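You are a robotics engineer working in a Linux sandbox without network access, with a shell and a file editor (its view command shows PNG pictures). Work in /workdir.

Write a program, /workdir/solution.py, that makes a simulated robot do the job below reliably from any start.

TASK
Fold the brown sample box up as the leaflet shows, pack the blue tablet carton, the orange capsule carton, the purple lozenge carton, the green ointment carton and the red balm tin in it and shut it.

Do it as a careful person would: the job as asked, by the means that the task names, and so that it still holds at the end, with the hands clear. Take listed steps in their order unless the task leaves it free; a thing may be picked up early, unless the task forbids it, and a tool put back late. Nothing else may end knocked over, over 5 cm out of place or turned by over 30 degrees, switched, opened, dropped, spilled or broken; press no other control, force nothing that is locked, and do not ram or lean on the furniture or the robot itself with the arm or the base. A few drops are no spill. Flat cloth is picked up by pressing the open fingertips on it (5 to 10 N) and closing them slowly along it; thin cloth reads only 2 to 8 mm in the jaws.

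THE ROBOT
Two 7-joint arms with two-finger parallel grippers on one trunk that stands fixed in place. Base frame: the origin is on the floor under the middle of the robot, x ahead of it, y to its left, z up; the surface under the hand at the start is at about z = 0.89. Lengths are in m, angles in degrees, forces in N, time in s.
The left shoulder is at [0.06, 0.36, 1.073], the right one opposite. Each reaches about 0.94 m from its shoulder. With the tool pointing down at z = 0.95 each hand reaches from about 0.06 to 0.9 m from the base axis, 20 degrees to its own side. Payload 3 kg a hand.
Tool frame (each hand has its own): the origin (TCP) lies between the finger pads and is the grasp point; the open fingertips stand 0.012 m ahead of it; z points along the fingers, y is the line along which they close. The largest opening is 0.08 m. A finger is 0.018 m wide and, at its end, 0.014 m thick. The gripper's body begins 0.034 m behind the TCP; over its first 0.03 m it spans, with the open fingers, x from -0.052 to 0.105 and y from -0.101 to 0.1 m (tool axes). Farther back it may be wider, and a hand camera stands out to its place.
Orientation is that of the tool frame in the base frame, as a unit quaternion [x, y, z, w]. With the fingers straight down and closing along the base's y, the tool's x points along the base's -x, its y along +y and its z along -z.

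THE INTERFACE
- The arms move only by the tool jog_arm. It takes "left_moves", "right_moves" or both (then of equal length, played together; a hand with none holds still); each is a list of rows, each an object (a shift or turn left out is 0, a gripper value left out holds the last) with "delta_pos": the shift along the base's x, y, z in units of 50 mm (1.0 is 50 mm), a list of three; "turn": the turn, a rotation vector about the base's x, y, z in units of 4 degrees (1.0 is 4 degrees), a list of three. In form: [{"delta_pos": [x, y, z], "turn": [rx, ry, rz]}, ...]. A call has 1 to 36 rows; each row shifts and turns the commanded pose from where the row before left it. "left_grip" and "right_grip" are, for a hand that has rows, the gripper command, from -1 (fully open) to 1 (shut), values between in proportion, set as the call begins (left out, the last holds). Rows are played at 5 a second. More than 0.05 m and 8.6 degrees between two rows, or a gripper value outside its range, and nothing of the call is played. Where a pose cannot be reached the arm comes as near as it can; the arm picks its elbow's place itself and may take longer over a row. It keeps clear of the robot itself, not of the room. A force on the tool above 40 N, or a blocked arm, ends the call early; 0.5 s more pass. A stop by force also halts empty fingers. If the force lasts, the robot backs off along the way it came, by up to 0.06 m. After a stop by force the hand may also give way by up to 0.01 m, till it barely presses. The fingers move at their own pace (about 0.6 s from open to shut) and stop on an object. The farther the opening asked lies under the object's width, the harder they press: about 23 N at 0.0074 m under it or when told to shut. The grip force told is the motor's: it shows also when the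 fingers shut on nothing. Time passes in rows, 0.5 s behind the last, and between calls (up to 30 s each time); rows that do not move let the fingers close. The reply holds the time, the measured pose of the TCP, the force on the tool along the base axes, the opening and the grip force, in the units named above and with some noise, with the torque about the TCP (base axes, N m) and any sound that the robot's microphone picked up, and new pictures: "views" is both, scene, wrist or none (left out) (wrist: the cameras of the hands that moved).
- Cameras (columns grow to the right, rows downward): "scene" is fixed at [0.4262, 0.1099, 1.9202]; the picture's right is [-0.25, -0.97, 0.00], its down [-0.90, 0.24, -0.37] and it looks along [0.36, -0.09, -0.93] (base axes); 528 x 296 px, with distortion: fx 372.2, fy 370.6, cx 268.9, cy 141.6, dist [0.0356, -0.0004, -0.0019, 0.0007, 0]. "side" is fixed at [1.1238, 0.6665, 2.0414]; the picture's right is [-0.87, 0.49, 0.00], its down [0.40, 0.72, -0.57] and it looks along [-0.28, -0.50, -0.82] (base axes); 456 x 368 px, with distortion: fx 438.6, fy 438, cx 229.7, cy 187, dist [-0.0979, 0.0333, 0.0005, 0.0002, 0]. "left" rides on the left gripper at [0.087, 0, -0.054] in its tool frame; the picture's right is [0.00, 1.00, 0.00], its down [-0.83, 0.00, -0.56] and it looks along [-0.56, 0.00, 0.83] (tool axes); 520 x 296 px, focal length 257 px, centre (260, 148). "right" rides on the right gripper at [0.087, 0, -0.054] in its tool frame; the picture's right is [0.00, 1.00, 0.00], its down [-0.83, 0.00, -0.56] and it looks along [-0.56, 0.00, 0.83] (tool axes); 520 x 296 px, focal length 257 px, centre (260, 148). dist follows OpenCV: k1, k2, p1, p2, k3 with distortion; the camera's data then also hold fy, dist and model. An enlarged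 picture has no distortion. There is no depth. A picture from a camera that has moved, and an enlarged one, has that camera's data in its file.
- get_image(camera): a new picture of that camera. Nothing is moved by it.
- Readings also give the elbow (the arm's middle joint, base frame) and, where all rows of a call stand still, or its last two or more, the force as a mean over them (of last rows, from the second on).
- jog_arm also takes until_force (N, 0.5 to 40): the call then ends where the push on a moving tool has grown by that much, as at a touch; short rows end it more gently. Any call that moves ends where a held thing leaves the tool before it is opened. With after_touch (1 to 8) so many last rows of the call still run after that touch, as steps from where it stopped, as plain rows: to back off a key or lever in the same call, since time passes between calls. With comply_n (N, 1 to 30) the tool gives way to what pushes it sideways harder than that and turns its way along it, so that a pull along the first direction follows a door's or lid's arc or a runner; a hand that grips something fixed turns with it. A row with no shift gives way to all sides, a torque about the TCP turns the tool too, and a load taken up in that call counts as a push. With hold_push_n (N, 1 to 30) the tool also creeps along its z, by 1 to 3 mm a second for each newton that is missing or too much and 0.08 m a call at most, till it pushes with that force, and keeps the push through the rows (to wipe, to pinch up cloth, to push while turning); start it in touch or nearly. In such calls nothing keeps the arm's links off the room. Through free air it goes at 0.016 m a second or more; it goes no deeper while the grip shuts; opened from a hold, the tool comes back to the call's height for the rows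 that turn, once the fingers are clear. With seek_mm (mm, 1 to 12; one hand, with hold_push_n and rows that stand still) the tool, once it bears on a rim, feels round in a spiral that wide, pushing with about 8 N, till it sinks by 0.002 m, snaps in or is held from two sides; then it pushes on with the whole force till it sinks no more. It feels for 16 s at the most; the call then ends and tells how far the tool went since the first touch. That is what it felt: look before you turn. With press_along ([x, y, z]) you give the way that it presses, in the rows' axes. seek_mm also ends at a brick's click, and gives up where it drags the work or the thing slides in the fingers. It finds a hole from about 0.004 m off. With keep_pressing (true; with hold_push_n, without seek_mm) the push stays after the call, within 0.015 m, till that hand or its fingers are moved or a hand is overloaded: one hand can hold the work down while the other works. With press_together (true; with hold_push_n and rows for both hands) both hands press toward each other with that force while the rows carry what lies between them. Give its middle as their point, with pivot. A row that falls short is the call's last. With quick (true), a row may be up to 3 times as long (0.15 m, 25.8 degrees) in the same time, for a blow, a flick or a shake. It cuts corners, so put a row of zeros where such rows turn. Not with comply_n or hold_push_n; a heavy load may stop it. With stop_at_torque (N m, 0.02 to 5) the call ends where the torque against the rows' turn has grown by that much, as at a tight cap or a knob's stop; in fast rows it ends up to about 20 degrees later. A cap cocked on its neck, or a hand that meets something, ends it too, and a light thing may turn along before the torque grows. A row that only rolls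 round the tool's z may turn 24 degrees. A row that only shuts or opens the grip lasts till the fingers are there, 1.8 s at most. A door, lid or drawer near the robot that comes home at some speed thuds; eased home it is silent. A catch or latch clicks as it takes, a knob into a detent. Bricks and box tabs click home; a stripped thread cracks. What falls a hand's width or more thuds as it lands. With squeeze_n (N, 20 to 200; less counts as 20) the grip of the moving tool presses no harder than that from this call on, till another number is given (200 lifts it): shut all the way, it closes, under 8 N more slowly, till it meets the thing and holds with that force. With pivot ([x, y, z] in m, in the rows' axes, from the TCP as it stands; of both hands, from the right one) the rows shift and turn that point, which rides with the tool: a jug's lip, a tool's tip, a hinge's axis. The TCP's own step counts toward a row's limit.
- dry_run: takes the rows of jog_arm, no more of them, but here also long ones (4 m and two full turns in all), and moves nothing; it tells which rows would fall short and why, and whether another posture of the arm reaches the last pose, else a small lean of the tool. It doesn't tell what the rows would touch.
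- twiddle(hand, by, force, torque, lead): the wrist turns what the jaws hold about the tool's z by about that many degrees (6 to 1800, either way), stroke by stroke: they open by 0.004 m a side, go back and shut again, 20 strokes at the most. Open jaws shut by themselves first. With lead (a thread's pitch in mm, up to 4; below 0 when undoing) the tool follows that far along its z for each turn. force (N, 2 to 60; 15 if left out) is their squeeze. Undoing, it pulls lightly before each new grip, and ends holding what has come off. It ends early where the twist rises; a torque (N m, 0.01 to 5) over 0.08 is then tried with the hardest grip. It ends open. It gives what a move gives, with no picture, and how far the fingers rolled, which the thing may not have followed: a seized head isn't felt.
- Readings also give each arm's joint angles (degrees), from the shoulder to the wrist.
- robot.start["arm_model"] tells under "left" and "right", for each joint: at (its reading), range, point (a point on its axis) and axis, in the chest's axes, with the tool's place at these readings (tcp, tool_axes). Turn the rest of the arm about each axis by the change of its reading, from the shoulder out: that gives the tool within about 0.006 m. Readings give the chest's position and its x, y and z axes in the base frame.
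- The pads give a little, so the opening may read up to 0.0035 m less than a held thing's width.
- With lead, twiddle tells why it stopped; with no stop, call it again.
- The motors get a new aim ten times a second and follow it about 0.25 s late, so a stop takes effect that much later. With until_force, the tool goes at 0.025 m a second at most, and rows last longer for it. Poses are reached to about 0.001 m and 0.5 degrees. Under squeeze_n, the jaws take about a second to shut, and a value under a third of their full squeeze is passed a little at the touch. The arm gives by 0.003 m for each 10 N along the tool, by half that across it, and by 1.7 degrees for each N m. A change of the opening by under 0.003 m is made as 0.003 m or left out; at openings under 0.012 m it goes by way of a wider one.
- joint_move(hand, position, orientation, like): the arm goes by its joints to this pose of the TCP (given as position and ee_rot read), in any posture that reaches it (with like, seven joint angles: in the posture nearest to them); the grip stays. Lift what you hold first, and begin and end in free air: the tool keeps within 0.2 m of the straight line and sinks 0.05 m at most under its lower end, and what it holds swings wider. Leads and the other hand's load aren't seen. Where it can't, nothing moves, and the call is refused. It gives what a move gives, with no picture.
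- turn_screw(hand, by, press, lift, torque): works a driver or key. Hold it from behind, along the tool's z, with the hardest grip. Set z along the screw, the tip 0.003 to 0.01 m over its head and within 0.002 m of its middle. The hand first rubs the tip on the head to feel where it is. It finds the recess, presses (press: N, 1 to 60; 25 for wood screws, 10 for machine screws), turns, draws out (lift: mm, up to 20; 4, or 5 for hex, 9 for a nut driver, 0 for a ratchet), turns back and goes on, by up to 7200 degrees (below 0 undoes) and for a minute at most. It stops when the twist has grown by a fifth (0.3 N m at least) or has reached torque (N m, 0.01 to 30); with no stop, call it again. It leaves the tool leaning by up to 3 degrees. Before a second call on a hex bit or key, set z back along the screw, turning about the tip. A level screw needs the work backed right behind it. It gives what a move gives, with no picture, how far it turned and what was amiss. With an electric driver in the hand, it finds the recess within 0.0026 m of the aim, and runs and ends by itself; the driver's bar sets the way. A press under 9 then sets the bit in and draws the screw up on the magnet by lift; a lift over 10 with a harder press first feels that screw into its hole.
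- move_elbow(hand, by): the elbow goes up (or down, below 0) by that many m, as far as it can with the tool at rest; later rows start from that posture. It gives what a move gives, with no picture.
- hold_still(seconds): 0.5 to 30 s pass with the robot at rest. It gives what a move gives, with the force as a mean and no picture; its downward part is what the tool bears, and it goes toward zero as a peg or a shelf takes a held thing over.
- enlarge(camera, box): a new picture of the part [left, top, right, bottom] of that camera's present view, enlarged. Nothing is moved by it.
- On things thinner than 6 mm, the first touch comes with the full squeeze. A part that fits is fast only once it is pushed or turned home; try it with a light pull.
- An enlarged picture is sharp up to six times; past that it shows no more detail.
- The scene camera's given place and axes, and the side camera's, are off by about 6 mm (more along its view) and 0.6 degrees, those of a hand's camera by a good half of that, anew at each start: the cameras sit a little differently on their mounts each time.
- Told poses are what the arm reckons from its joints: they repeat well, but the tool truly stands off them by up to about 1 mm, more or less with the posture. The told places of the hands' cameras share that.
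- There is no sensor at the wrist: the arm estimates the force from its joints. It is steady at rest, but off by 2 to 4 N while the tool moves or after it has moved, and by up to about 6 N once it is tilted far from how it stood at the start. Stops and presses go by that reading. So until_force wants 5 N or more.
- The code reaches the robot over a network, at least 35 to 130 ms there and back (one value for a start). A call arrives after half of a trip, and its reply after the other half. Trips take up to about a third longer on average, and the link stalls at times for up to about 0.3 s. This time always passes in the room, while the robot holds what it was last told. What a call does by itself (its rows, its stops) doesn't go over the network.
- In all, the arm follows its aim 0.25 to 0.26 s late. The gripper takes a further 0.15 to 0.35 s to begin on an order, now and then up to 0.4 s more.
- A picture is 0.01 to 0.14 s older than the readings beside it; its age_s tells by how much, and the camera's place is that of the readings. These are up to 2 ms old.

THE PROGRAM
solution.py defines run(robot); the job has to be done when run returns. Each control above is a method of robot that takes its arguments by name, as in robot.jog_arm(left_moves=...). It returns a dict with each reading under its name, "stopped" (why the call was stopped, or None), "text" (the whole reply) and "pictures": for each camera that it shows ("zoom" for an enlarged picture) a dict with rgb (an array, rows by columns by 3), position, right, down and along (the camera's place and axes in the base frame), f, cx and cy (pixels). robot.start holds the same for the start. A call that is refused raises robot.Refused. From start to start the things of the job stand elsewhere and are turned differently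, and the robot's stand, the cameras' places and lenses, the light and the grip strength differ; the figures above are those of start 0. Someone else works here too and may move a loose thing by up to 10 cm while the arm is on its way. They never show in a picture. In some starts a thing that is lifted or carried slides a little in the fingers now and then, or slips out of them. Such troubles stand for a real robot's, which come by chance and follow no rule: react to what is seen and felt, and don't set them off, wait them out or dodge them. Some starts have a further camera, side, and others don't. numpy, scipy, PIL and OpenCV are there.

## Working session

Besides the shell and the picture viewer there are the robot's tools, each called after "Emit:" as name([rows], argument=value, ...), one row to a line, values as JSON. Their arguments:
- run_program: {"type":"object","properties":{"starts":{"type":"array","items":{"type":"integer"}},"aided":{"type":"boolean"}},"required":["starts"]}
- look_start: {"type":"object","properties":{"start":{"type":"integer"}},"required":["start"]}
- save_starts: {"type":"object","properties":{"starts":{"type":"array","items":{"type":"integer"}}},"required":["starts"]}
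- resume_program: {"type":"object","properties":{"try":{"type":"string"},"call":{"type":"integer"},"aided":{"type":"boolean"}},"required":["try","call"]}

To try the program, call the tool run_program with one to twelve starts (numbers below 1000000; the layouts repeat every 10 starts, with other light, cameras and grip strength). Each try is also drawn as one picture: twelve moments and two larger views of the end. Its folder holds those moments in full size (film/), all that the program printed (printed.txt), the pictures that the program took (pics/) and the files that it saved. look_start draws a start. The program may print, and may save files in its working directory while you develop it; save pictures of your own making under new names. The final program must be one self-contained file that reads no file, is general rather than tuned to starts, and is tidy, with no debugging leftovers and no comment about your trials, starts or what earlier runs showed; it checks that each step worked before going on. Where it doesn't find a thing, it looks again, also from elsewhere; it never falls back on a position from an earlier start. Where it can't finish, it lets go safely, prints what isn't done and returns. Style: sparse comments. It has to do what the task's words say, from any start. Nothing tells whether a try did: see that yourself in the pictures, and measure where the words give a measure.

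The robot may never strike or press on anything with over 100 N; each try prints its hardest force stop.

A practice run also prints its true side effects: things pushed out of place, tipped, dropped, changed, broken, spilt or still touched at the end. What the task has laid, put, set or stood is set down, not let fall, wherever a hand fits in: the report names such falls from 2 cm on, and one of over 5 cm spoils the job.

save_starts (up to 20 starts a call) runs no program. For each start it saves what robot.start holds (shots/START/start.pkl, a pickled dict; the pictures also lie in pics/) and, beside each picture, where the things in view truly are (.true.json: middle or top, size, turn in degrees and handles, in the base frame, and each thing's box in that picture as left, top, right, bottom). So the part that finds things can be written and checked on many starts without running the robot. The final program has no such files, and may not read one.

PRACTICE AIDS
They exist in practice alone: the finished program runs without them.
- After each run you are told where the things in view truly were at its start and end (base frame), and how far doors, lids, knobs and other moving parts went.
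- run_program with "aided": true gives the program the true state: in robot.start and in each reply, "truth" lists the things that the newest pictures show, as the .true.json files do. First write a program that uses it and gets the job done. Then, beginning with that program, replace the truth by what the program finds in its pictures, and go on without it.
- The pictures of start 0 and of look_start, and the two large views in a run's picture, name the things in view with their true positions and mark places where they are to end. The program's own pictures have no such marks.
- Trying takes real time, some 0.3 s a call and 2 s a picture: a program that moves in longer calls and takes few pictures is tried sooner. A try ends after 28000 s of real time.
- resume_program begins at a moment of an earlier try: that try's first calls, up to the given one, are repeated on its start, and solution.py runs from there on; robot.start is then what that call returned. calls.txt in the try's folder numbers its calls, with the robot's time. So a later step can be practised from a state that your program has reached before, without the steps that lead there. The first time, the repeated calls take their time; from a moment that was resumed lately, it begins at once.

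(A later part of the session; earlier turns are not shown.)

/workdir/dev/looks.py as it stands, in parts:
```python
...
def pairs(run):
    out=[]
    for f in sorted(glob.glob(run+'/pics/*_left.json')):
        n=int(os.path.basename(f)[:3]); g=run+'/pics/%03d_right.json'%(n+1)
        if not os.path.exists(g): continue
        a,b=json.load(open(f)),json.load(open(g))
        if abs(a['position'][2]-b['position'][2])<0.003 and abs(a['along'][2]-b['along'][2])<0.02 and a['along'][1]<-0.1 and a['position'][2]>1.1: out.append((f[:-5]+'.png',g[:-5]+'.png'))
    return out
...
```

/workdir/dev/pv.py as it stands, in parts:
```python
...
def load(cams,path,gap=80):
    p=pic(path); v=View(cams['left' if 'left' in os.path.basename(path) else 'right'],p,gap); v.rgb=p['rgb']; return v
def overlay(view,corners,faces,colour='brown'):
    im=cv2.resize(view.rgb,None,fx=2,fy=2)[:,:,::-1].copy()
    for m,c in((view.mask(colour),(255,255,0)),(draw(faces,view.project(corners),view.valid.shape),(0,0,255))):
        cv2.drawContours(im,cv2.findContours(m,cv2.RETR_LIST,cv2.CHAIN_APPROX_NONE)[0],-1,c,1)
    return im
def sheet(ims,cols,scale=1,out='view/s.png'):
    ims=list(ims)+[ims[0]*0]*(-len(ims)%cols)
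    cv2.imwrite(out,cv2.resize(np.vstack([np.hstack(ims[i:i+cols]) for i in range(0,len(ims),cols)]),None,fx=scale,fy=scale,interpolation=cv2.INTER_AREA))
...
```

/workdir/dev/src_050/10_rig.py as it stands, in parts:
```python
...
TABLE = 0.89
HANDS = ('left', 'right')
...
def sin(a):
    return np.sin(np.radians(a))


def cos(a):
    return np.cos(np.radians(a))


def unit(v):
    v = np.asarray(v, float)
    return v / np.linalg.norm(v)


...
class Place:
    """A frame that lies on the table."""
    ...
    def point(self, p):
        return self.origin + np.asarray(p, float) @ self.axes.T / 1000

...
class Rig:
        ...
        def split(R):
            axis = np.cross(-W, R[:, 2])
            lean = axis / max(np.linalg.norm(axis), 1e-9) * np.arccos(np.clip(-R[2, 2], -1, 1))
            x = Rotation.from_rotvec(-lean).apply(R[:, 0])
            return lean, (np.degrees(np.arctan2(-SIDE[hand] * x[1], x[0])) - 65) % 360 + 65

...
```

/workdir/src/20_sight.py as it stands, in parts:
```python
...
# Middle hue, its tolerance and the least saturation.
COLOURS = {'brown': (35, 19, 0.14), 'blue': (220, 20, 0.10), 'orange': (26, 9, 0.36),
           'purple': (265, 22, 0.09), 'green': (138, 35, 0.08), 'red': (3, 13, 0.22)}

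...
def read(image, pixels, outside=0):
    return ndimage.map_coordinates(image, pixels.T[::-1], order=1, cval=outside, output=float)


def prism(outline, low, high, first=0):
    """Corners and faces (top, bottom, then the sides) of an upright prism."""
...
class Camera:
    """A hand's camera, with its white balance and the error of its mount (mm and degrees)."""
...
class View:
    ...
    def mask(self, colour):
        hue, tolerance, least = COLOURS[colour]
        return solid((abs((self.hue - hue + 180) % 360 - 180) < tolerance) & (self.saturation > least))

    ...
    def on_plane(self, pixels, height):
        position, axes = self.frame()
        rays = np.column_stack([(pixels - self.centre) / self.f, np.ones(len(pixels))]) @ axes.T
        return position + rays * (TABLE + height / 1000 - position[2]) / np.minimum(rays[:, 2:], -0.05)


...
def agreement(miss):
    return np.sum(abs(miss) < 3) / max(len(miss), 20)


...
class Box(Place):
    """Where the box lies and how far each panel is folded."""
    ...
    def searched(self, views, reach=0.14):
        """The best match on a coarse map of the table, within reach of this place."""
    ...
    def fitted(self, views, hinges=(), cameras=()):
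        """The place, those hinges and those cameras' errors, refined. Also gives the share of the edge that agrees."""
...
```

View /workdir/view/s.png

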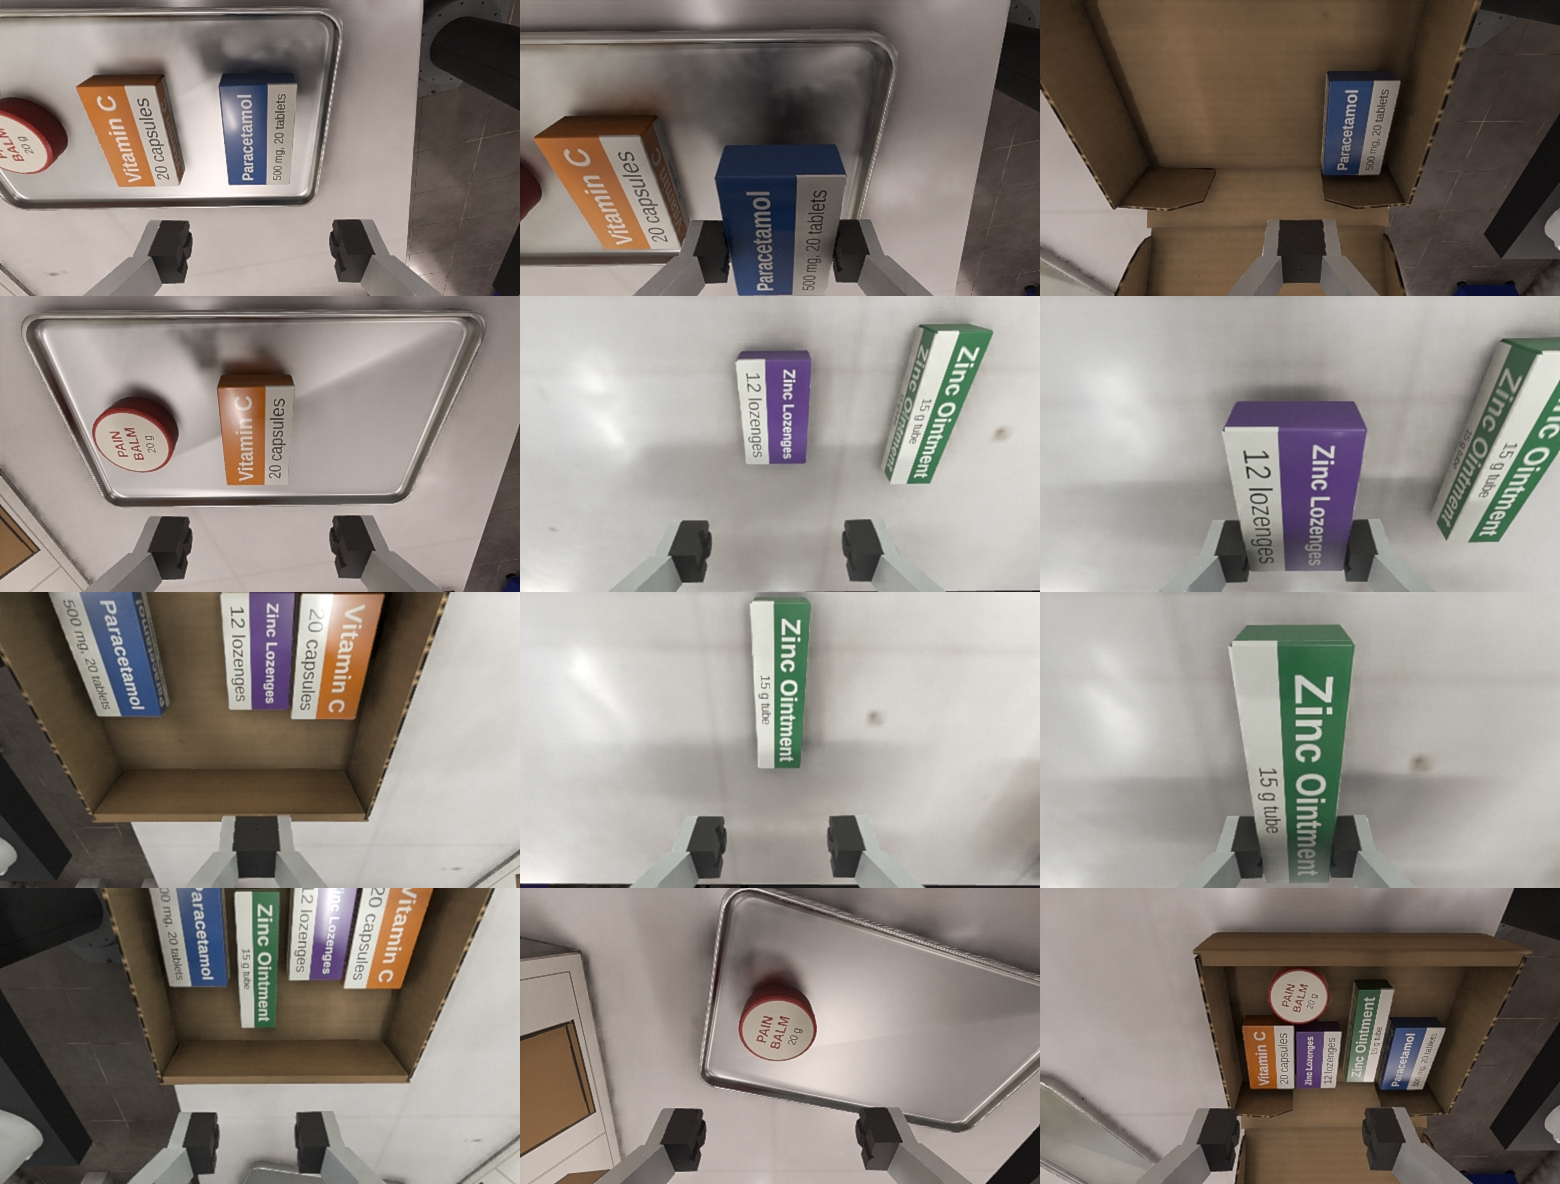

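```bash
cd /workdir && cat > src/30_samples.py <<'E'


# ------------------------------------------------------------------ the samples

class Sample:
    """It is held `grasp` from its middle, lowered at the first spot, set down at the second, pushed to the third."""

    def __init__(self, name, size, hand, grasp, *spots):
        self.name, self.size, self.hand, self.grasp = name, np.array(size, float), hand, grasp
        self.spots = [np.array([*spot, 3.0]) for spot in spots]
        self.colour, self.round = name.split()[0], size[0] == size[1]
        self.place, self.level = None, 4.0
        a, b, height = self.size / (2, 2, 1)
        if self.round:
            self.corners, self.faces = prism([(a * cos(t), b * sin(t)) for t in range(0, 360, 20)], 0, height)
        else:
            # Only a band of a carton's top is coloured.
            corners, faces = prism([(-a, -b), (a, -b), (a, b), (-a, b)], 0, height)
            self.corners = np.vstack([corners, [(-a, -BAND * b, height), (a, -BAND * b, height)]])
            self.faces = [np.array([8, 9, 2, 3])] + faces[1:]

    def patches(self, view, level):
        """Middle and direction of each patch of its colour that is about its size."""
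        length, width, height = self.size
        for contour in cv2.findContours(view.mask(self.colour), cv2.RETR_EXTERNAL, cv2.CHAIN_APPROX_NONE)[0]:
            if len(contour) > 50:
                points = view.on_plane(contour[:, 0], level + height - 2)[:, :2] * 1000
                middle, sides, yaw = cv2.minAreaRect(points.astype(np.float32))
                if 0.5 * length < max(sides) < length + 45 and 0.3 * width < min(sides) < width + 35:
                    yield *np.divide(middle, 1000), yaw + 90 * (sides[0] < sides[1])

    def sightings(self, view, level, leeway=0):
        """For each patch: the share of the edge that agrees, the place and the height of the underside."""
        def project(p):
            return [view.project(Place(*p[:3]).point(self.corners + p[3] * W))]

        for x, y, yaw in self.patches(view, level):
            for turned in (0, 180)[:2 - self.round]:
                p, miss = fit([view], self.colour, self.faces, project, [x, y, yaw + turned, level],
                              [0.01, 0.01, 0 if self.round else 10, leeway], (16, 10, 6, 4, 3, 2))
                yield agreement(miss), Place(*p[:3]), p[3]


BAND = 0.14
E
cat > dev/t2.py <<'E'
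exec(open('/workdir/dev/pv.py').read())
S=[Sample('blue tablet carton', (72, 42, 19), 'right', 0),Sample('orange capsule carton', (72, 42, 19), 'right', 0),Sample('purple lozenge carton', (66, 38, 18), 'left', 22),Sample('green ointment carton', (95, 27, 20), 'left', 30),Sample('red balm tin', (47, 47, 19), 'right', 0)]
if __name__=='__main__':
  for st in sorted(glob.glob('shots/*'),key=lambda s:int(s.split('/')[1])):
    cams={h:Camera() for h in HANDS}
    for h in HANDS:
        f=glob.glob(st+'/pics/*'+h+'.png')[0]; v=load(cams,f)
        T={t['name']:t for t in (lambda j:j if isinstance(j,list) else j['things'])(json.load(open(f[:-4]+'.true.json')))}
        s=''
        for it in S:
            r=sorted(it.sightings(v,4),key=lambda r:-r[0]); t=T.get(it.name)
            if t and r: s+=' | %s %s y%.0f a%.2f/%.2f n%d'%(it.colour,((r[0][1].origin-t['centre'])[:2]*1000).round().astype(int),(r[0][1].yaw-t['yaw']+90)%180-90 if not it.round else 0,r[0][0],r[min(1,len(r)-1)][0],len(r))
            elif t: s+=' | %s MISSED %s'%(it.colour,t.get('box'))
            elif r: s+=' | %s FALSE %s a%.2f'%(it.colour,r[0][1].origin[:2],r[0][0])
        print(st[6:],h[0],s)
E
python3 dev/t2.py
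```

```text
0 l  | blue MISSED None | orange MISSED None | purple [1 4] y0 a0.62/0.31 n2 | green [ 5 -6] y-9 a0.67/0.53 n2 | red MISSED None
0 r  | blue [19  3] y-0 a0.80/0.28 n2 | orange [18  1] y2 a0.56/0.29 n2 | purple MISSED None | green [24 -4] y16 a0.00/0.00 n2 | red [4 1] y0 a0.45/0.45 n1
1 l  | blue MISSED None | orange MISSED None | purple [ 5 -2] y-1 a1.00/0.87 n2 | green [ 10 -12] y-6 a0.58/0.52 n2 | red MISSED None
1 r  | blue [15  0] y0 a0.79/0.47 n2 | orange [13  0] y1 a0.60/0.39 n2 | purple MISSED None | green [-12 -33] y15 a0.00/0.00 n2 | red [ 0 -1] y0 a0.45/0.45 n1
2 l  | blue MISSED None | orange MISSED None | purple [-7 -3] y-1 a1.00/0.72 n2 | green [-7 -3] y-1 a0.60/0.57 n2 | red MISSED None
2 r  | blue [ 8 -3] y-1 a0.53/0.49 n2 | orange [10 -5] y10 a0.22/0.18 n2 | purple MISSED None | green [ 28 -18] y16 a0.00/0.00 n2 | red [ 5 -3] y0 a0.59/0.59 n1
3 l  | blue MISSED None | orange MISSED None | purple [  3 -12] y-16 a0.52/0.50 n2 | green [  6 -11] y-11 a0.56/0.41 n2 | red MISSED None
3 r  | blue [20 -7] y2 a0.85/0.28 n2 | orange [23  0] y-19 a0.28/0.19 n2 | purple [-2 -7] y1 a0.00/0.00 n2 | green [-6 -9] y0 a0.00/0.00 n2 | red [ 1 -3] y0 a0.20/0.20 n1
4 l  | blue MISSED None | orange MISSED [0, 174, 5, 184] | purple [ 0 -2] y-1 a0.63/0.30 n2 | green [  2 -14] y-17 a0.48/0.24 n2 | red [ 9 -5] y0 a0.20/0.20 n1
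4 r  | blue [18  4] y-0 a0.80/0.34 n2 | orange [16  4] y-2 a0.56/0.32 n2 | purple MISSED None | green [-18 -14] y1 a0.00/0.00 n2 | red [-2  0] y0 a0.21/0.21 n1
5 l  | blue MISSED None | orange MISSED None | purple MISSED [122, 288, 136, 296] | green MISSED None | red MISSED None
5 r  | blue [ 14 -12] y-1 a0.85/0.32 n2 | orange MISSED [220, 133, 266, 166] | purple [-26 -27] y4 a0.00/0.00 n2 | green [-26 -22] y3 a0.00/0.00 n2 | red [-3 -3] y0 a0.15/0.15 n1
6 l  | blue MISSED None | orange MISSED None | purple [0 2] y0 a0.86/0.49 n2 | green [2 0] y-0 a0.89/0.37 n2 | red MISSED None
6 r  | blue [19 -6] y-1 a0.82/0.31 n2 | orange [16 -2] y-0 a0.56/0.33 n2 | purple [-2  5] y7 a0.00/0.00 n2 | green [-3  4] y4 a0.00/0.00 n2 | red [4 3] y0 a0.25/0.25 n1
7 l  | blue MISSED None | orange MISSED None | purple [-6 -3] y2 a0.95/0.42 n2 | green [-4 -3] y-0 a1.00/0.42 n2 | red MISSED None
7 r  | blue [25  2] y2 a0.70/0.31 n2 | orange [19  3] y2 a0.39/0.37 n2 | purple [-21 -26] y9 a0.00/0.00 n2 | green [-16 -21] y6 a0.00/0.00 n2 | red [5 0] y0 a0.55/0.55 n1
8 l  | blue MISSED None | orange MISSED None | purple [-6  8] y2 a0.95/0.57 n2 | green [-5  5] y1 a1.00/0.38 n2 | red MISSED None
8 r  | blue [-2 -3] y0 a0.66/0.46 n2 | orange [-1 -3] y-1 a0.54/0.54 n2 | purple [-8 -8] y9 a0.00/0.00 n2 | green [-31  -5] y8 a0.00/0.00 n2 | red [ 4 -3] y0 a0.40/0.40 n1
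9 l  | blue MISSED None | orange MISSED None | purple [-5 -2] y-0 a1.00/0.45 n2 | green [-6 -2] y-1 a0.65/0.62 n2 | red [-15  40] y0 a0.00/0.00 n1
9 r  | blue [23  6] y0 a0.60/0.26 n2 | orange [1 4] y-0 a0.51/0.43 n2 | purple [ -7 -13] y-1 a0.00/0.00 n2 | green [-10  -8] y4 a0.00/0.00 n2 | red [6 5] y0 a0.40/0.40 n1
10 l  | blue MISSED None | orange MISSED None | purple [ 1 -4] y0 a0.96/0.43 n2 | green [  4 -12] y-8 a0.62/0.49 n2 | red MISSED None
10 r  | blue [20 -1] y3 a0.71/0.50 n2 | orange MISSED [214, 164, 253, 187] | purple [-16 -21] y4 a0.00/0.00 n2 | green [-17 -19] y3 a0.00/0.00 n2 | red [-18   2] y0 a0.05/0.05 n1
11 l  | blue MISSED None | orange [ 2 17] y38 a0.40/0.15 n2 | purple [4 7] y1 a0.67/0.37 n2 | green [ 8 -4] y-7 a0.60/0.53 n2 | red [7 5] y0 a0.05/0.05 n1
11 r  | blue [-2 -3] y-1 a0.70/0.48 n2 | orange [14 -3] y-1 a0.43/0.31 n2 | purple [ -9 -12] y4 a0.00/0.00 n2 | green [-12 -11] y2 a0.00/0.00 n2 | red [ 0 -3] y0 a0.45/0.45 n1
12 l  | blue MISSED None | orange MISSED None | purple MISSED None | green MISSED None | red MISSED None
12 r  | blue [17  5] y2 a0.69/0.22 n2 | orange [14  1] y1 a0.41/0.22 n2 | purple MISSED None | green [-12 -12] y2 a0.00/0.00 n2 | red [0 1] y0 a0.40/0.40 n1
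13 l  | blue MISSED None | orange MISSED None | purple [-1 -3] y-17 a0.48/0.40 n2 | green [0 1] y-8 a0.48/0.46 n2 | red MISSED None
13 r  | blue [20 -8] y-3 a0.59/0.30 n2 | orange MISSED [224, 172, 268, 202] | purple [-10 -11] y1 a0.00/0.00 n2 | green [-12 -11] y-1 a0.00/0.00 n2 | red [-18   6] y0 a0.05/0.05 n1
14 l  | blue MISSED None | orange [17  4] y37 a0.30/0.18 n2 | purple [ 4 -1] y-9 a0.55/0.45 n2 | green [  8 -11] y-10 a0.74/0.48 n2 | red [ 7 -7] y0 a0.65/0.65 n1
14 r  | blue [13 -4] y-0 a0.84/0.32 n2 | orange [15 -4] y1 a0.87/0.29 n2 | purple MISSED None | green [-9 -4] y1 a0.35/0.30 n2 | red [-2 -5] y0 a0.46/0.46 n1
15 l  | blue MISSED None | orange MISSED None | purple [-6  5] y-1 a0.88/0.52 n2 | green [ 0 -7] y-1 a0.85/0.53 n2 | red MISSED None
15 r  | blue [0 2] y1 a0.75/0.61 n2 | orange [0 3] y1 a0.57/0.54 n2 | purple [-20 -22] y7 a0.00/0.00 n2 | green [-20 -20] y2 a0.00/0.00 n2 | red [1 2] y0 a0.45/0.45 n1
16 l  | blue MISSED None | orange MISSED None | purple [7 4] y0 a0.90/0.62 n2 | green [10  1] y-0 a0.93/0.56 n2 | red MISSED None
16 r  | blue [14 -2] y-0 a0.53/0.45 n2 | orange [9 0] y0 a0.54/0.53 n2 | purple [ 19 -12] y39 a0.00/0.00 n2 | green [4 1] y6 a0.00/0.00 n2 | red [14  0] y0 a0.55/0.55 n1
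17 l  | blue MISSED None | orange MISSED None | purple [9 2] y-1 a0.75/0.32 n2 | green [10  0] y1 a0.96/0.45 n2 | red MISSED None
17 r  | blue [19  4] y1 a0.57/0.34 n2 | orange MISSED [221, 176, 262, 203] | purple [-30 -15] y7 a0.00/0.00 n2 | green [-45  -3] y10 a0.00/0.00 n2 | red [-25   4] y0 a0.00/0.00 n1
18 l  | blue MISSED None | orange MISSED None | purple [-3  6] y-1 a0.91/0.55 n2 | green [-2  4] y1 a0.58/0.39 n2 | red MISSED None
18 r  | blue [18  5] y-0 a0.86/0.29 n2 | orange [17  2] y-0 a0.27/0.25 n2 | purple [ 4 16] y7 a0.00/0.00 n2 | green [ 4 12] y4 a0.00/0.00 n2 | red [0 2] y0 a0.19/0.19 n1
19 l  | blue MISSED None | orange [27  2] y49 a0.30/0.20 n2 | purple [17 11] y1 a1.00/0.62 n2 | green [18  7] y0 a0.95/0.50 n2 | red [ 3 12] y0 a0.00/0.00 n1
19 r  | blue [9 2] y-0 a0.88/0.67 n2 | orange [ 8 -1] y-0 a0.58/0.45 n2 | purple [-35 -12] y16 a0.00/0.00 n2 | green MISSED None | red [-29  -2] y0 a0.05/0.05 n1
```

```bash
cd /workdir && cat > dev/t3.py <<'E'
__name__='x'
exec(open('/workdir/dev/t2.py').read())
ims=[]
for st,h in ((0,'right'),(3,'right'),(5,'right'),(13,'right'),(3,'left'),(13,'left'),(7,'left'),(10,'right'),(17,'right')):
    cams={h:Camera() for h in HANDS}
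    f=glob.glob('shots/%d/pics/*'%st+h+'.png')[0]; v=load(cams,f)
    T={t['name']:t for t in (lambda j:j if isinstance(j,list) else j['things'])(json.load(open(f[:-4]+'.true.json')))}
    its=[it for it in S if it.hand==h and it.name in T]
    c=v.project(np.array([np.mean([T[it.name]['centre'] for it in its],0)]))[0]
    im=cv2.resize(v.rgb,None,fx=2,fy=2)[:,:,::-1].copy(); im2=im.copy()
    for it in its:
        cv2.drawContours(im2,cv2.findContours(v.mask(it.colour),cv2.RETR_LIST,cv2.CHAIN_APPROX_NONE)[0],-1,(255,255,0),1)
    x,y=int(np.clip(c[0]-130,0,780)),int(np.clip(c[1]-130,0,332))
    ims+=[im[y:y+260,x:x+260],im2[y:y+260,x:x+260]]
sheet(ims,6,1.2)
E
python3 dev/t3.py
```

```text
(no output)
```

View /workdir/view/s.png

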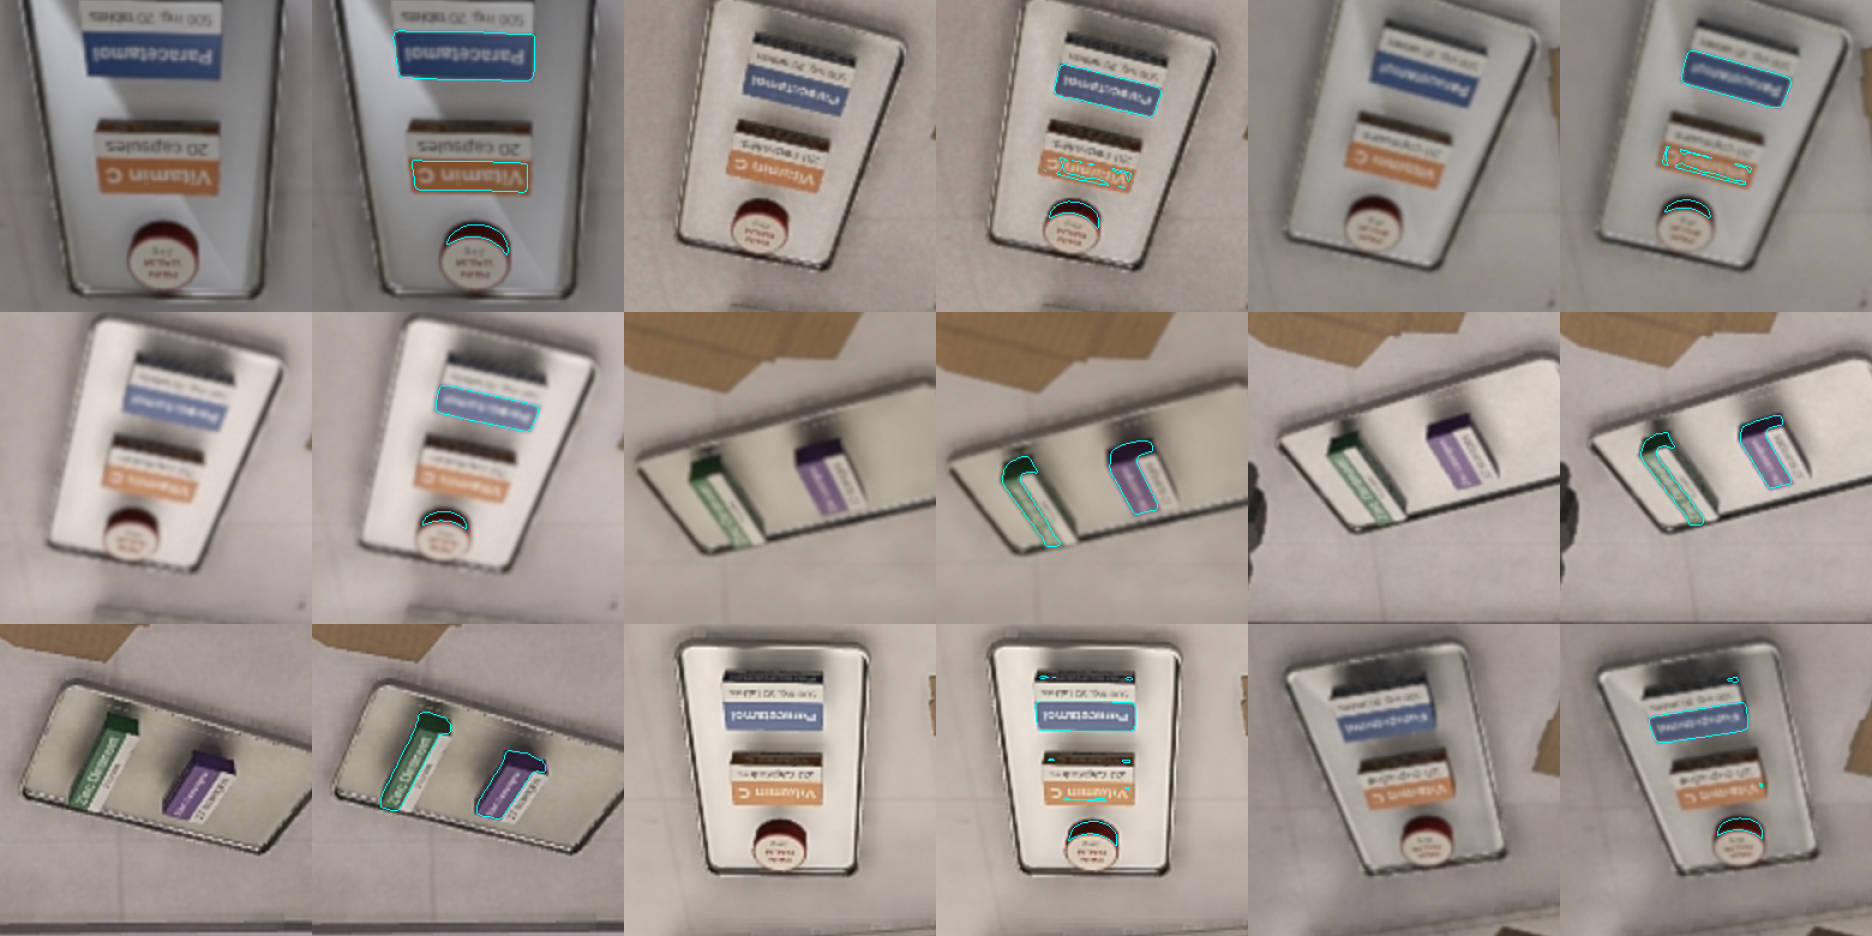

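```bash
cd /workdir && cat > dev/t4.py <<'E'
__name__='x'
exec(open('/workdir/dev/t2.py').read())
def stat(v,pts):
    px=v.project(pts); ok=read(v.valid,px)>0.99
    if ok.sum()<5: return '      -      '
    px=px[ok].round().astype(int); h=v.hue[px[:,1],px[:,0]]; s=v.saturation[px[:,1],px[:,0]]
    k=s>np.percentile(s,70)
    return '%5.1f s%.2f'%(np.median((h[k]+30)%360-30),np.median(s[k]))
for st in range(20):
    cams={h:Camera() for h in HANDS}
    f=glob.glob('shots/%d/pics/*right.png'%st)[0]; v=load(cams,f)
    T={t['name']:t for t in (lambda j:j if isinstance(j,list) else j['things'])(json.load(open(f[:-4]+'.true.json')))}
    s='%2d'%st
    g=np.array([(x,y,0) for x in np.linspace(-1,1,21) for y in np.linspace(-1,1,21)])
    for it in S:
        if it.hand=='right':
            t=T[it.name]; P=Place(*t['centre'][:2],t['yaw']); s+=' | '+it.colour+' '+stat(v,P.point(g*it.size/2+23*W))
    t=TRUE[st%10]; P=Place(*t); pts=P.point(g*[80,110,0]+[0,-50,0])
    px=v.project(pts); ok=read(v.valid,px)>.99; px=px[ok].round().astype(int)
    if len(px): h=v.hue[px[:,1],px[:,0]]; s+=' | card hue %s s%.2f'%(np.percentile(h,[2,50,98]),np.median(v.saturation[px[:,1],px[:,0]]))
    print(s,cams['right'].white)
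E
python3 dev/t4.py
```

```text
 0 | blue 220.3 s0.36 | orange  24.8 s0.42 | red  10.5 s0.13 | card hue [32.4  34.11 35.14] s0.25 [1.03 0.99 0.98]
 1 | blue 222.1 s0.24 | orange  26.7 s0.43 | red  20.8 s0.11 | card hue [32.93 34.58 36.23] s0.26 [1.05 0.98 0.97]
 2 | blue 219.0 s0.39 | orange  26.3 s0.46 | red   7.0 s0.21 | card hue [33.2  35.61 37.99] s0.24 [0.96 0.99 1.05]
 3 | blue 221.9 s0.28 | orange  25.5 s0.34 | red  12.8 s0.14 | card hue [31.43 33.88 36.26] s0.26 [1.07 0.99 0.94]
 4 | blue 221.5 s0.31 | orange  27.0 s0.45 | red  20.6 s0.10 | card hue [32.09 34.99 37.1 ] s0.27 [1.03 0.99 0.98]
 5 | blue 220.4 s0.32 | orange  24.6 s0.35 | red  26.4 s0.09 | card hue [34.01 35.43 36.57] s0.25 [1.04 1.   0.96]
 6 | blue 220.4 s0.38 | orange  27.0 s0.41 | red  13.3 s0.14 | card hue [32.51 34.5  35.7 ] s0.27 [1.03 0.99 0.98]
 7 | blue 220.3 s0.35 | orange  25.2 s0.38 | red   7.0 s0.21 | card hue [30.98 34.62 38.06] s0.25 [1.07 0.98 0.96]
 8 | blue 220.5 s0.30 | orange  27.0 s0.41 | red  12.0 s0.18 | card hue [33.74 35.15 36.4 ] s0.26 [1.04 1.01 0.95]
 9 | blue 220.4 s0.33 | orange  26.3 s0.39 | red  15.0 s0.13 | card hue [32.49 34.51 35.94] s0.26 [1.03 1.   0.97]
10 | blue 221.0 s0.26 | orange  28.6 s0.33 | red  16.1 s0.13 | card hue [33.51 34.7  35.47] s0.27 [1.06 0.99 0.94]
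11 | blue 220.8 s0.27 | orange  27.0 s0.40 | red  12.8 s0.14 | card hue [33.47 34.7  35.76] s0.26 [1.03 0.99 0.98]
12 | blue 220.3 s0.33 | orange  25.5 s0.36 | red  19.7 s0.12 | card hue [34.02 35.14 36.17] s0.26 [1.01 1.01 0.98]
13 | blue 221.0 s0.22 | orange  27.0 s0.27 | red  21.8 s0.10 | card hue [32.75 34.31 35.24] s0.27 [1.05 0.98 0.97]
14 | blue 219.5 s0.41 | orange  27.4 s0.52 | red  20.3 s0.11 | card hue [34.08 35.44 36.54] s0.24 [1.04 1.01 0.95]
15 | blue 221.0 s0.27 | orange  29.8 s0.37 | red  17.3 s0.12 | card hue [33.41 36.15 38.12] s0.27 [1.01 1.   1.  ]
16 | blue 219.5 s0.40 | orange  27.3 s0.43 | red   2.4 s0.33 | card hue [32.31 34.45 36.26] s0.25 [1.01 0.99 1.01]
17 | blue 219.6 s0.27 | orange  24.7 s0.31 | red  20.0 s0.10 | card hue [33.65 35.31 36.83] s0.25 [1.06 0.99 0.96]
18 | blue 221.0 s0.32 | orange  26.0 s0.47 | red  13.4 s0.17 | card hue [32.62 35.49 38.45] s0.25 [1.08 1.   0.92]
19 | blue 221.5 s0.28 | orange  29.8 s0.38 | red  25.8 s0.09 | card hue [32.29 35.41 37.33] s0.27 [1.02 0.99 0.99]
```

```bash
cd /workdir && python3 - <<'E'
s=open('src/20_sight.py').read()
s=s.replace("'orange': (26, 9, 0.36)","'orange': (23, 8.5, 0.19)").replace("'red': (3, 13, 0.22)","'red': (3, 12, 0.17)")
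open('src/20_sight.py','w').write(s)
s=open('src/30_samples.py').read()
s=s.replace("self.faces = [np.array([8, 9, 2, 3])] + faces[1:]","self.faces = [np.array([8, 9, 2, 3])] + faces[3:]")
a=s.index("            if len(contour) > 50"); b=s.index("    def sightings")
s=s[:a]+'''            points = view.on_plane(contour[:, 0], level + (0 if self.round else height - 2))[:, :2] * 1000
            middle, sides, yaw = cv2.minAreaRect(points.astype(np.float32))
            if len(contour) > 50 and 0.6 * length < max(sides) < length + 45 and 8 < min(sides) < width + 35:
                if self.round:
                    away = unit(middle - view.position[:2] * 1000)
                    middle = middle + away * (width / 2 + min((points - middle) @ away))
                yield *np.divide(middle, 1000), yaw + 90 * (sides[0] < sides[1])

'''+s[b:]
open('src/30_samples.py','w').write(s)
E
python3 dev/t2.py | sed 's/| [a-z]* MISSED None//g' | cut -c1-200
cat > dev/t5.py <<'E'
__name__='x'
exec(open('/workdir/dev/t2.py').read())
__name__='x'
exec(open('/workdir/dev/looks.py').read())
def calibrated(start):
    cams={h:Camera() for h in HANDS}; run='runs/041_start%d'%start
    vs=[load(cams,run+'/pics/000_%s.png'%h) for h in HANDS]+[load(cams,p) for p in pairs(run)[0]]
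    b=Box(0.68,0,0).searched(vs); b,ag=b.fitted(vs); b,ag=b.fitted(vs,cameras=list(cams.values()))
    return cams
def items(run): return [(m[0],np.array(eval(m[1])),float(m[2])) for m in re.findall(r'ITEM (\w+).*?(\[.*?\]) (\S+)',open(run+'/printed.txt').read())]
C={it.colour:it for it in S}
ims=[]
def test(cams,f,col,c,yaw,gap):
    it=C[col]; v=load(cams,f,gap); lv=(c[2]-TABLE)*1000-it.size[2]/2
    r=sorted(it.sightings(v,2,2),key=lambda r:-r[0])
    if not r: print(f,col,'MISSED'); return
    a,P,l=r[0]
    print(f[5:],col,((P.origin-c)[:2]*1000).round(1),'yaw %.1f level %.1f/%.1f'%((P.yaw-yaw+90)%180-90,l,lv),['%.2f'%x[0] for x in r])
    im=overlay(v,P.point(it.corners+l*W),it.faces,col); m=v.project(P.point([[0,0,10]]))[0]
    x,y=int(np.clip(m[0]-200,0,640)),int(np.clip(m[1]-200,0,192)); ims.append(im[y:y+400,x:x+400])
for start in (31,33,36,37,38):
    cams=calibrated(start); run='runs/041_start%d'%start; I=items(run)
    for n,i in (('008',0),('023',2)): test(cams,run+'/pics/%s_left.png'%n,*I[i],C[I[i][0]].size[1]+16)
    if start==33:
        I=items('runs/050_start33')
        for k,f in enumerate(('426_right','450_right','475_left','503_left','528_right')): test(cams,'runs/050_start33/pics/%s.png'%f,*I[3*k],C[I[3*k][0]].size[1]+16)
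sheet(ims,5,0.8)
E
python3 dev/t5.py
```

```text
0 l   | orange [279  31] y50 a0.00/0.00 n6 | purple [1 4] y1 a0.90/0.55 n2 | green [2 4] y-0 a0.95/0.67 n2 
0 r  | blue [-2  1] y-0 a0.85/0.80 n2 | orange [-2  1] y-0 a0.86/0.59 n4  | green [24 -4] y16 a0.00/0.00 n2 | red [5 1] y0 a0.45/0.45 n1
1 l   | orange [270 256] y57 a0.00/0.00 n8 | purple [ 5 -2] y-1 a1.00/0.35 n2 | green [ 4 -3] y-1 a0.93/0.58 n2 
1 r  | blue [-2 -1] y0 a1.00/0.79 n2 | orange [-3  0] y-0 a1.00/0.87 n8  | green [-12 -33] y15 a0.00/0.00 n2 | red [-1 -1] y0 a0.55/0.55 n1
2 l    | purple [-7 -3] y-1 a1.00/0.60 n2 | green [-7 -3] y-1 a1.00/0.57 n2 
2 r  | blue [ 0 -4] y-0 a1.00/0.53 n2 | orange [ 1 -5] y-0 a1.00/0.56 n2  | green [ 28 -18] y16 a0.00/0.00 n2 | red [ 5 -3] y0 a0.68/0.68 n1
3 l   | orange [283 149] y62 a0.00/0.00 n2 | purple [ 1 -1] y-0 a0.87/0.52 n2 | green [-1 -2] y-1 a1.00/0.56 n2 
3 r  | blue [-2 -1] y-1 a1.00/0.85 n2 | orange [-2 -1] y0 a1.00/0.65 n8 | purple [-2 -7] y1 a0.00/0.00 n2 | green [-6 -9] y0 a0.00/0.00 n2 | red [ 2 -4] y0 a0.25/0.25 n1
4 l   | orange [370 236] y64 a0.00/0.00 n2 | purple [-1 -2] y-1 a0.80/0.55 n2 | green [-20 -11] y-9 a0.38/0.22 n2 | red [ 8 -5] y0 a0.20/0.20 n1
4 r  | blue [-2  2] y-1 a0.86/0.80 n2 | orange [-4  2] y-0 a0.77/0.54 n6  | green [-18 -14] y1 a0.00/0.00 n2 | red [1 3] y0 a0.39/0.39 n1
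5 l    | purple MISSED [122, 288, 136, 296]  
5 r  | blue [-7 -4] y1 a0.85/0.85 n2 | orange [-8 -3] y0 a0.83/0.59 n2 | purple [-26 -27] y4 a0.00/0.00 n2 | green [-26 -22] y3 a0.00/0.00 n2 | red [-2 -4] y0 a0.15/0.15 n1
6 l   | orange [299 104] y45 a0.00/0.00 n2 | purple [0 2] y0 a0.86/0.48 n2 | green [2 0] y-0 a0.89/0.75 n2 
6 r  | blue [-2  3] y-0 a0.85/0.82 n2 | orange [-1  3] y-0 a0.85/0.71 n8 | purple [-2  5] y7 a0.00/0.00 n2 | green [-3  4] y4 a0.00/0.00 n2 | red [4 2] y0 a0.35/0.35 n1
7 l   | orange [248 198] y40 a0.05/0.00 n2 | purple [-6 -3] y2 a0.95/0.59 n2 | green [-4 -3] y-0 a1.00/0.84 n2 
7 r  | blue [ 2 -2] y1 a0.83/0.70 n2 | orange [ 2 -2] y1 a0.84/0.76 n8 | purple [-21 -26] y9 a0.00/0.00 n2 | green [-16 -21] y6 a0.00/0.00 n2 | red [6 0] y0 a0.65/0.65 n1
8 l   | orange [227 110] y35 a0.00/0.00 n2 | purple [-6  8] y2 a0.95/0.52 n2 | green [-5  5] y1 a1.00/0.57 n2 
8 r  | blue [-2 -3] y0 a1.00/0.46 n2 | orange [-1 -3] y0 a1.00/0.62 n4 | purple [-8 -8] y9 a0.00/0.00 n2 | green [-31  -5] y8 a0.00/0.00 n2 | red [ 3 -3] y0 a0.50/0.50 n1
9 l   | orange [264  -2] y54 a0.00/0.00 n6 | purple [-5 -2] y-0 a1.00/0.50 n2 | green [-6 -1] y-1 a1.00/0.62 n2 | red [ 3 18] y0 a0.00/0.00 n1
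9 r  | blue [2 5] y-0 a0.83/0.60 n2 | orange [1 4] y1 a0.82/0.72 n4 | purple [ -7 -13] y-1 a0.00/0.00 n2 | green [-10  -8] y4 a0.00/0.00 n2 | red [5 5] y0 a0.55/0.55 n1
10 l   | orange [269  73] y50 a0.00/0.00 n2 | purple [ 1 -4] y0 a0.96/0.52 n2 | green [ 2 -4] y-0 a1.00/0.62 n2 
10 r  | blue [-4 -2] y0 a0.83/0.71 n2 | orange [-4 -3] y0 a0.91/0.82 n2 | purple [-16 -21] y4 a0.00/0.00 n2 | green [-17 -19] y3 a0.00/0.00 n2 | red [-2 -5] y0 a0.10/0.10 n1
11 l   | orange [-2 18] y48 a0.25/0.15 n10 | purple [3 7] y-0 a0.85/0.70 n2 | green [5 4] y-0 a1.00/0.60 n2 | red [ 4 -6] y0 a0.20/0.20 n1
11 r  | blue [-2 -4] y-1 a0.88/0.48 n2 | orange [-2 -4] y-2 a0.94/0.74 n4 | purple [ -9 -12] y4 a0.00/0.00 n2 | green [-12 -11] y2 a0.00/0.00 n2 | red [ 1 -3] y0 a0.45/0.45 n1
12 l      
12 r  | blue [-5  1] y-1 a0.86/0.69 n2 | orange [-5  0] y-2 a0.87/0.49 n2  | green [-12 -12] y2 a0.00/0.00 n2 | red [0 1] y0 a0.55/0.55 n1
13 l   | orange [328 257] y53 a0.00/0.00 n2 | purple [-4  9] y-1 a1.00/0.48 n2 | green [-4 11] y-1 a1.00/0.48 n2 
13 r  | blue [-3 -2] y-0 a0.79/0.59 n2 | orange [-1 -2] y1 a0.77/0.55 n4 | purple [-10 -11] y1 a0.00/0.00 n2 | green [-12 -11] y-1 a0.00/0.00 n2 | red [ 5 -3] y0 a0.05/0.05 n1
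14 l   | orange [ 7 28] y63 a0.27/0.25 n2 | purple [4 0] y-2 a0.45/0.20 n2 | green [ 2 -2] y-1 a0.90/0.74 n2 | red [ 7 -8] y0 a0.45/0.45 n1
14 r  | blue [13 -4] y-0 a0.84/0.83 n2 | orange [-6 -4] y-1 a0.81/0.79 n4  | green [-9 -4] y1 a0.35/0.30 n2 | red [-2 -5] y0 a0.46/0.46 n1
15 l   | orange [463 -90] y66 a0.00/0.00 n6 | purple [-6  5] y-1 a0.88/0.39 n2 | green [-3  4] y0 a0.86/0.85 n2 
15 r  | blue [0 3] y0 a0.85/0.61 n2 | orange [0 4] y-0 a0.91/0.78 n4 | purple [-20 -22] y7 a0.00/0.00 n2 | green [-20 -20] y2 a0.00/0.00 n2 | red [2 2] y0 a0.45/0.45 n1
16 l   | orange [309 165] y-69 a0.00/0.00 n2 | purple [7 4] y0 a0.90/0.50 n2 | green [10  1] y-0 a0.93/0.81 n2 
16 r  | blue [6 1] y-1 a1.00/0.53 n2 | orange [8 0] y-0 a1.00/0.78 n10 | purple [ 19 -12] y39 a0.00/0.00 n2 | green [4 1] y6 a0.00/0.00 n2 | red [14 -1] y0 a0.76/0.76 n1
17 l   | orange [245  96] y46 a0.00/0.00 n2 | purple [9 2] y-1 a0.75/0.50 n2 | green [10  0] y1 a0.96/0.70 n2 
17 r  | blue [-3  0] y-0 a0.90/0.57 n2 | orange [-3  1] y1 a0.85/0.75 n4 | purple [-30 -15] y7 a0.00/0.00 n2 | green [-45  -3] y10 a0.00/0.00 n2 | red [-2  3] y0 a0.15/0.15 n1
18 l   | orange [224  99] y-29 a0.59/0.30 n2 | purple [-3  6] y-1 a0.91/0.75 n2 | green [-2  4] y-0 a1.00/0.83 n2 
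18 r  | blue [-3  4] y0 a1.00/0.86 n2 | orange [-1  3] y-0 a1.00/0.59 n4 | purple [ 4 16] y7 a0.00/0.00 n2 | green [ 4 12] y4 a0.00/0.00 n2 | red [5 3] y0 a0.45/0.45 n1
19 l   | orange [14 20] y41 a0.58/0.20 n4 | purple [17 11] y1 a1.00/0.50 n2 | green [18  7] y0 a0.95/0.57 n2 | red [18 -5] y0 a0.00/0.00 n1
19 r  | blue [-8  2] y-1 a1.00/0.88 n2 | orange [-8  1] y-1 a1.00/0.92 n6 | purple [-35 -12] y16 a0.00/0.00 n2  | red [-4  1] y0 a0.20/0.20 n1
041_start31/pics/008_left.png purple [  2.3 -13.9] yaw -0.1 level -0.7/4.0 ['1.00', '1.00']
runs/041_start31/pics/023_left.png green MISSED
041_start33/pics/008_left.png purple [  6.9 -12.9] yaw -0.3 level -0.2/4.0 ['0.91', '0.91']
041_start33/pics/023_left.png green [ 6.6 -7.7] yaw -0.4 level 0.1/4.0 ['0.82', '0.76']
050_start33/pics/426_right.png blue [-3.9 -0.7] yaw -0.5 level 2.3/3.5 ['0.81', '0.26']
050_start33/pics/450_right.png orange [-4.3 -4.7] yaw -0.3 level 6.0/3.5 ['0.65', '0.15', '0.00', '0.00']
050_start33/pics/475_left.png purple [1.8 1. ] yaw 0.1 level 2.8/0.0 ['0.76', '0.26']
050_start33/pics/503_left.png green [0.4 1.2] yaw -0.7 level -1.5/0.0 ['0.88', '0.83']
050_start33/pics/528_right.png red [-1.5  1. ] yaw 24.0 level 0.5/3.5 ['0.67']
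041_start36/pics/008_left.png purple [-1.5 -0.1] yaw 0.5 level 0.0/4.0 ['0.96', '0.94']
041_start36/pics/023_left.png green [-1.5 -0.4] yaw 0.6 level 1.0/4.0 ['0.97', '0.97']
041_start37/pics/008_left.png purple [  1.6 -13.9] yaw -7.4 level 2.1/4.0 ['0.25', '0.25']
runs/041_start37/pics/023_left.png green MISSED
041_start38/pics/008_left.png purple [8.8 0.6] yaw -0.1 level 3.5/4.0 ['0.54', '0.44']
041_start38/pics/023_left.png green [1.6 1.5] yaw -0.9 level 2.3/4.0 ['0.98', '0.98']
```

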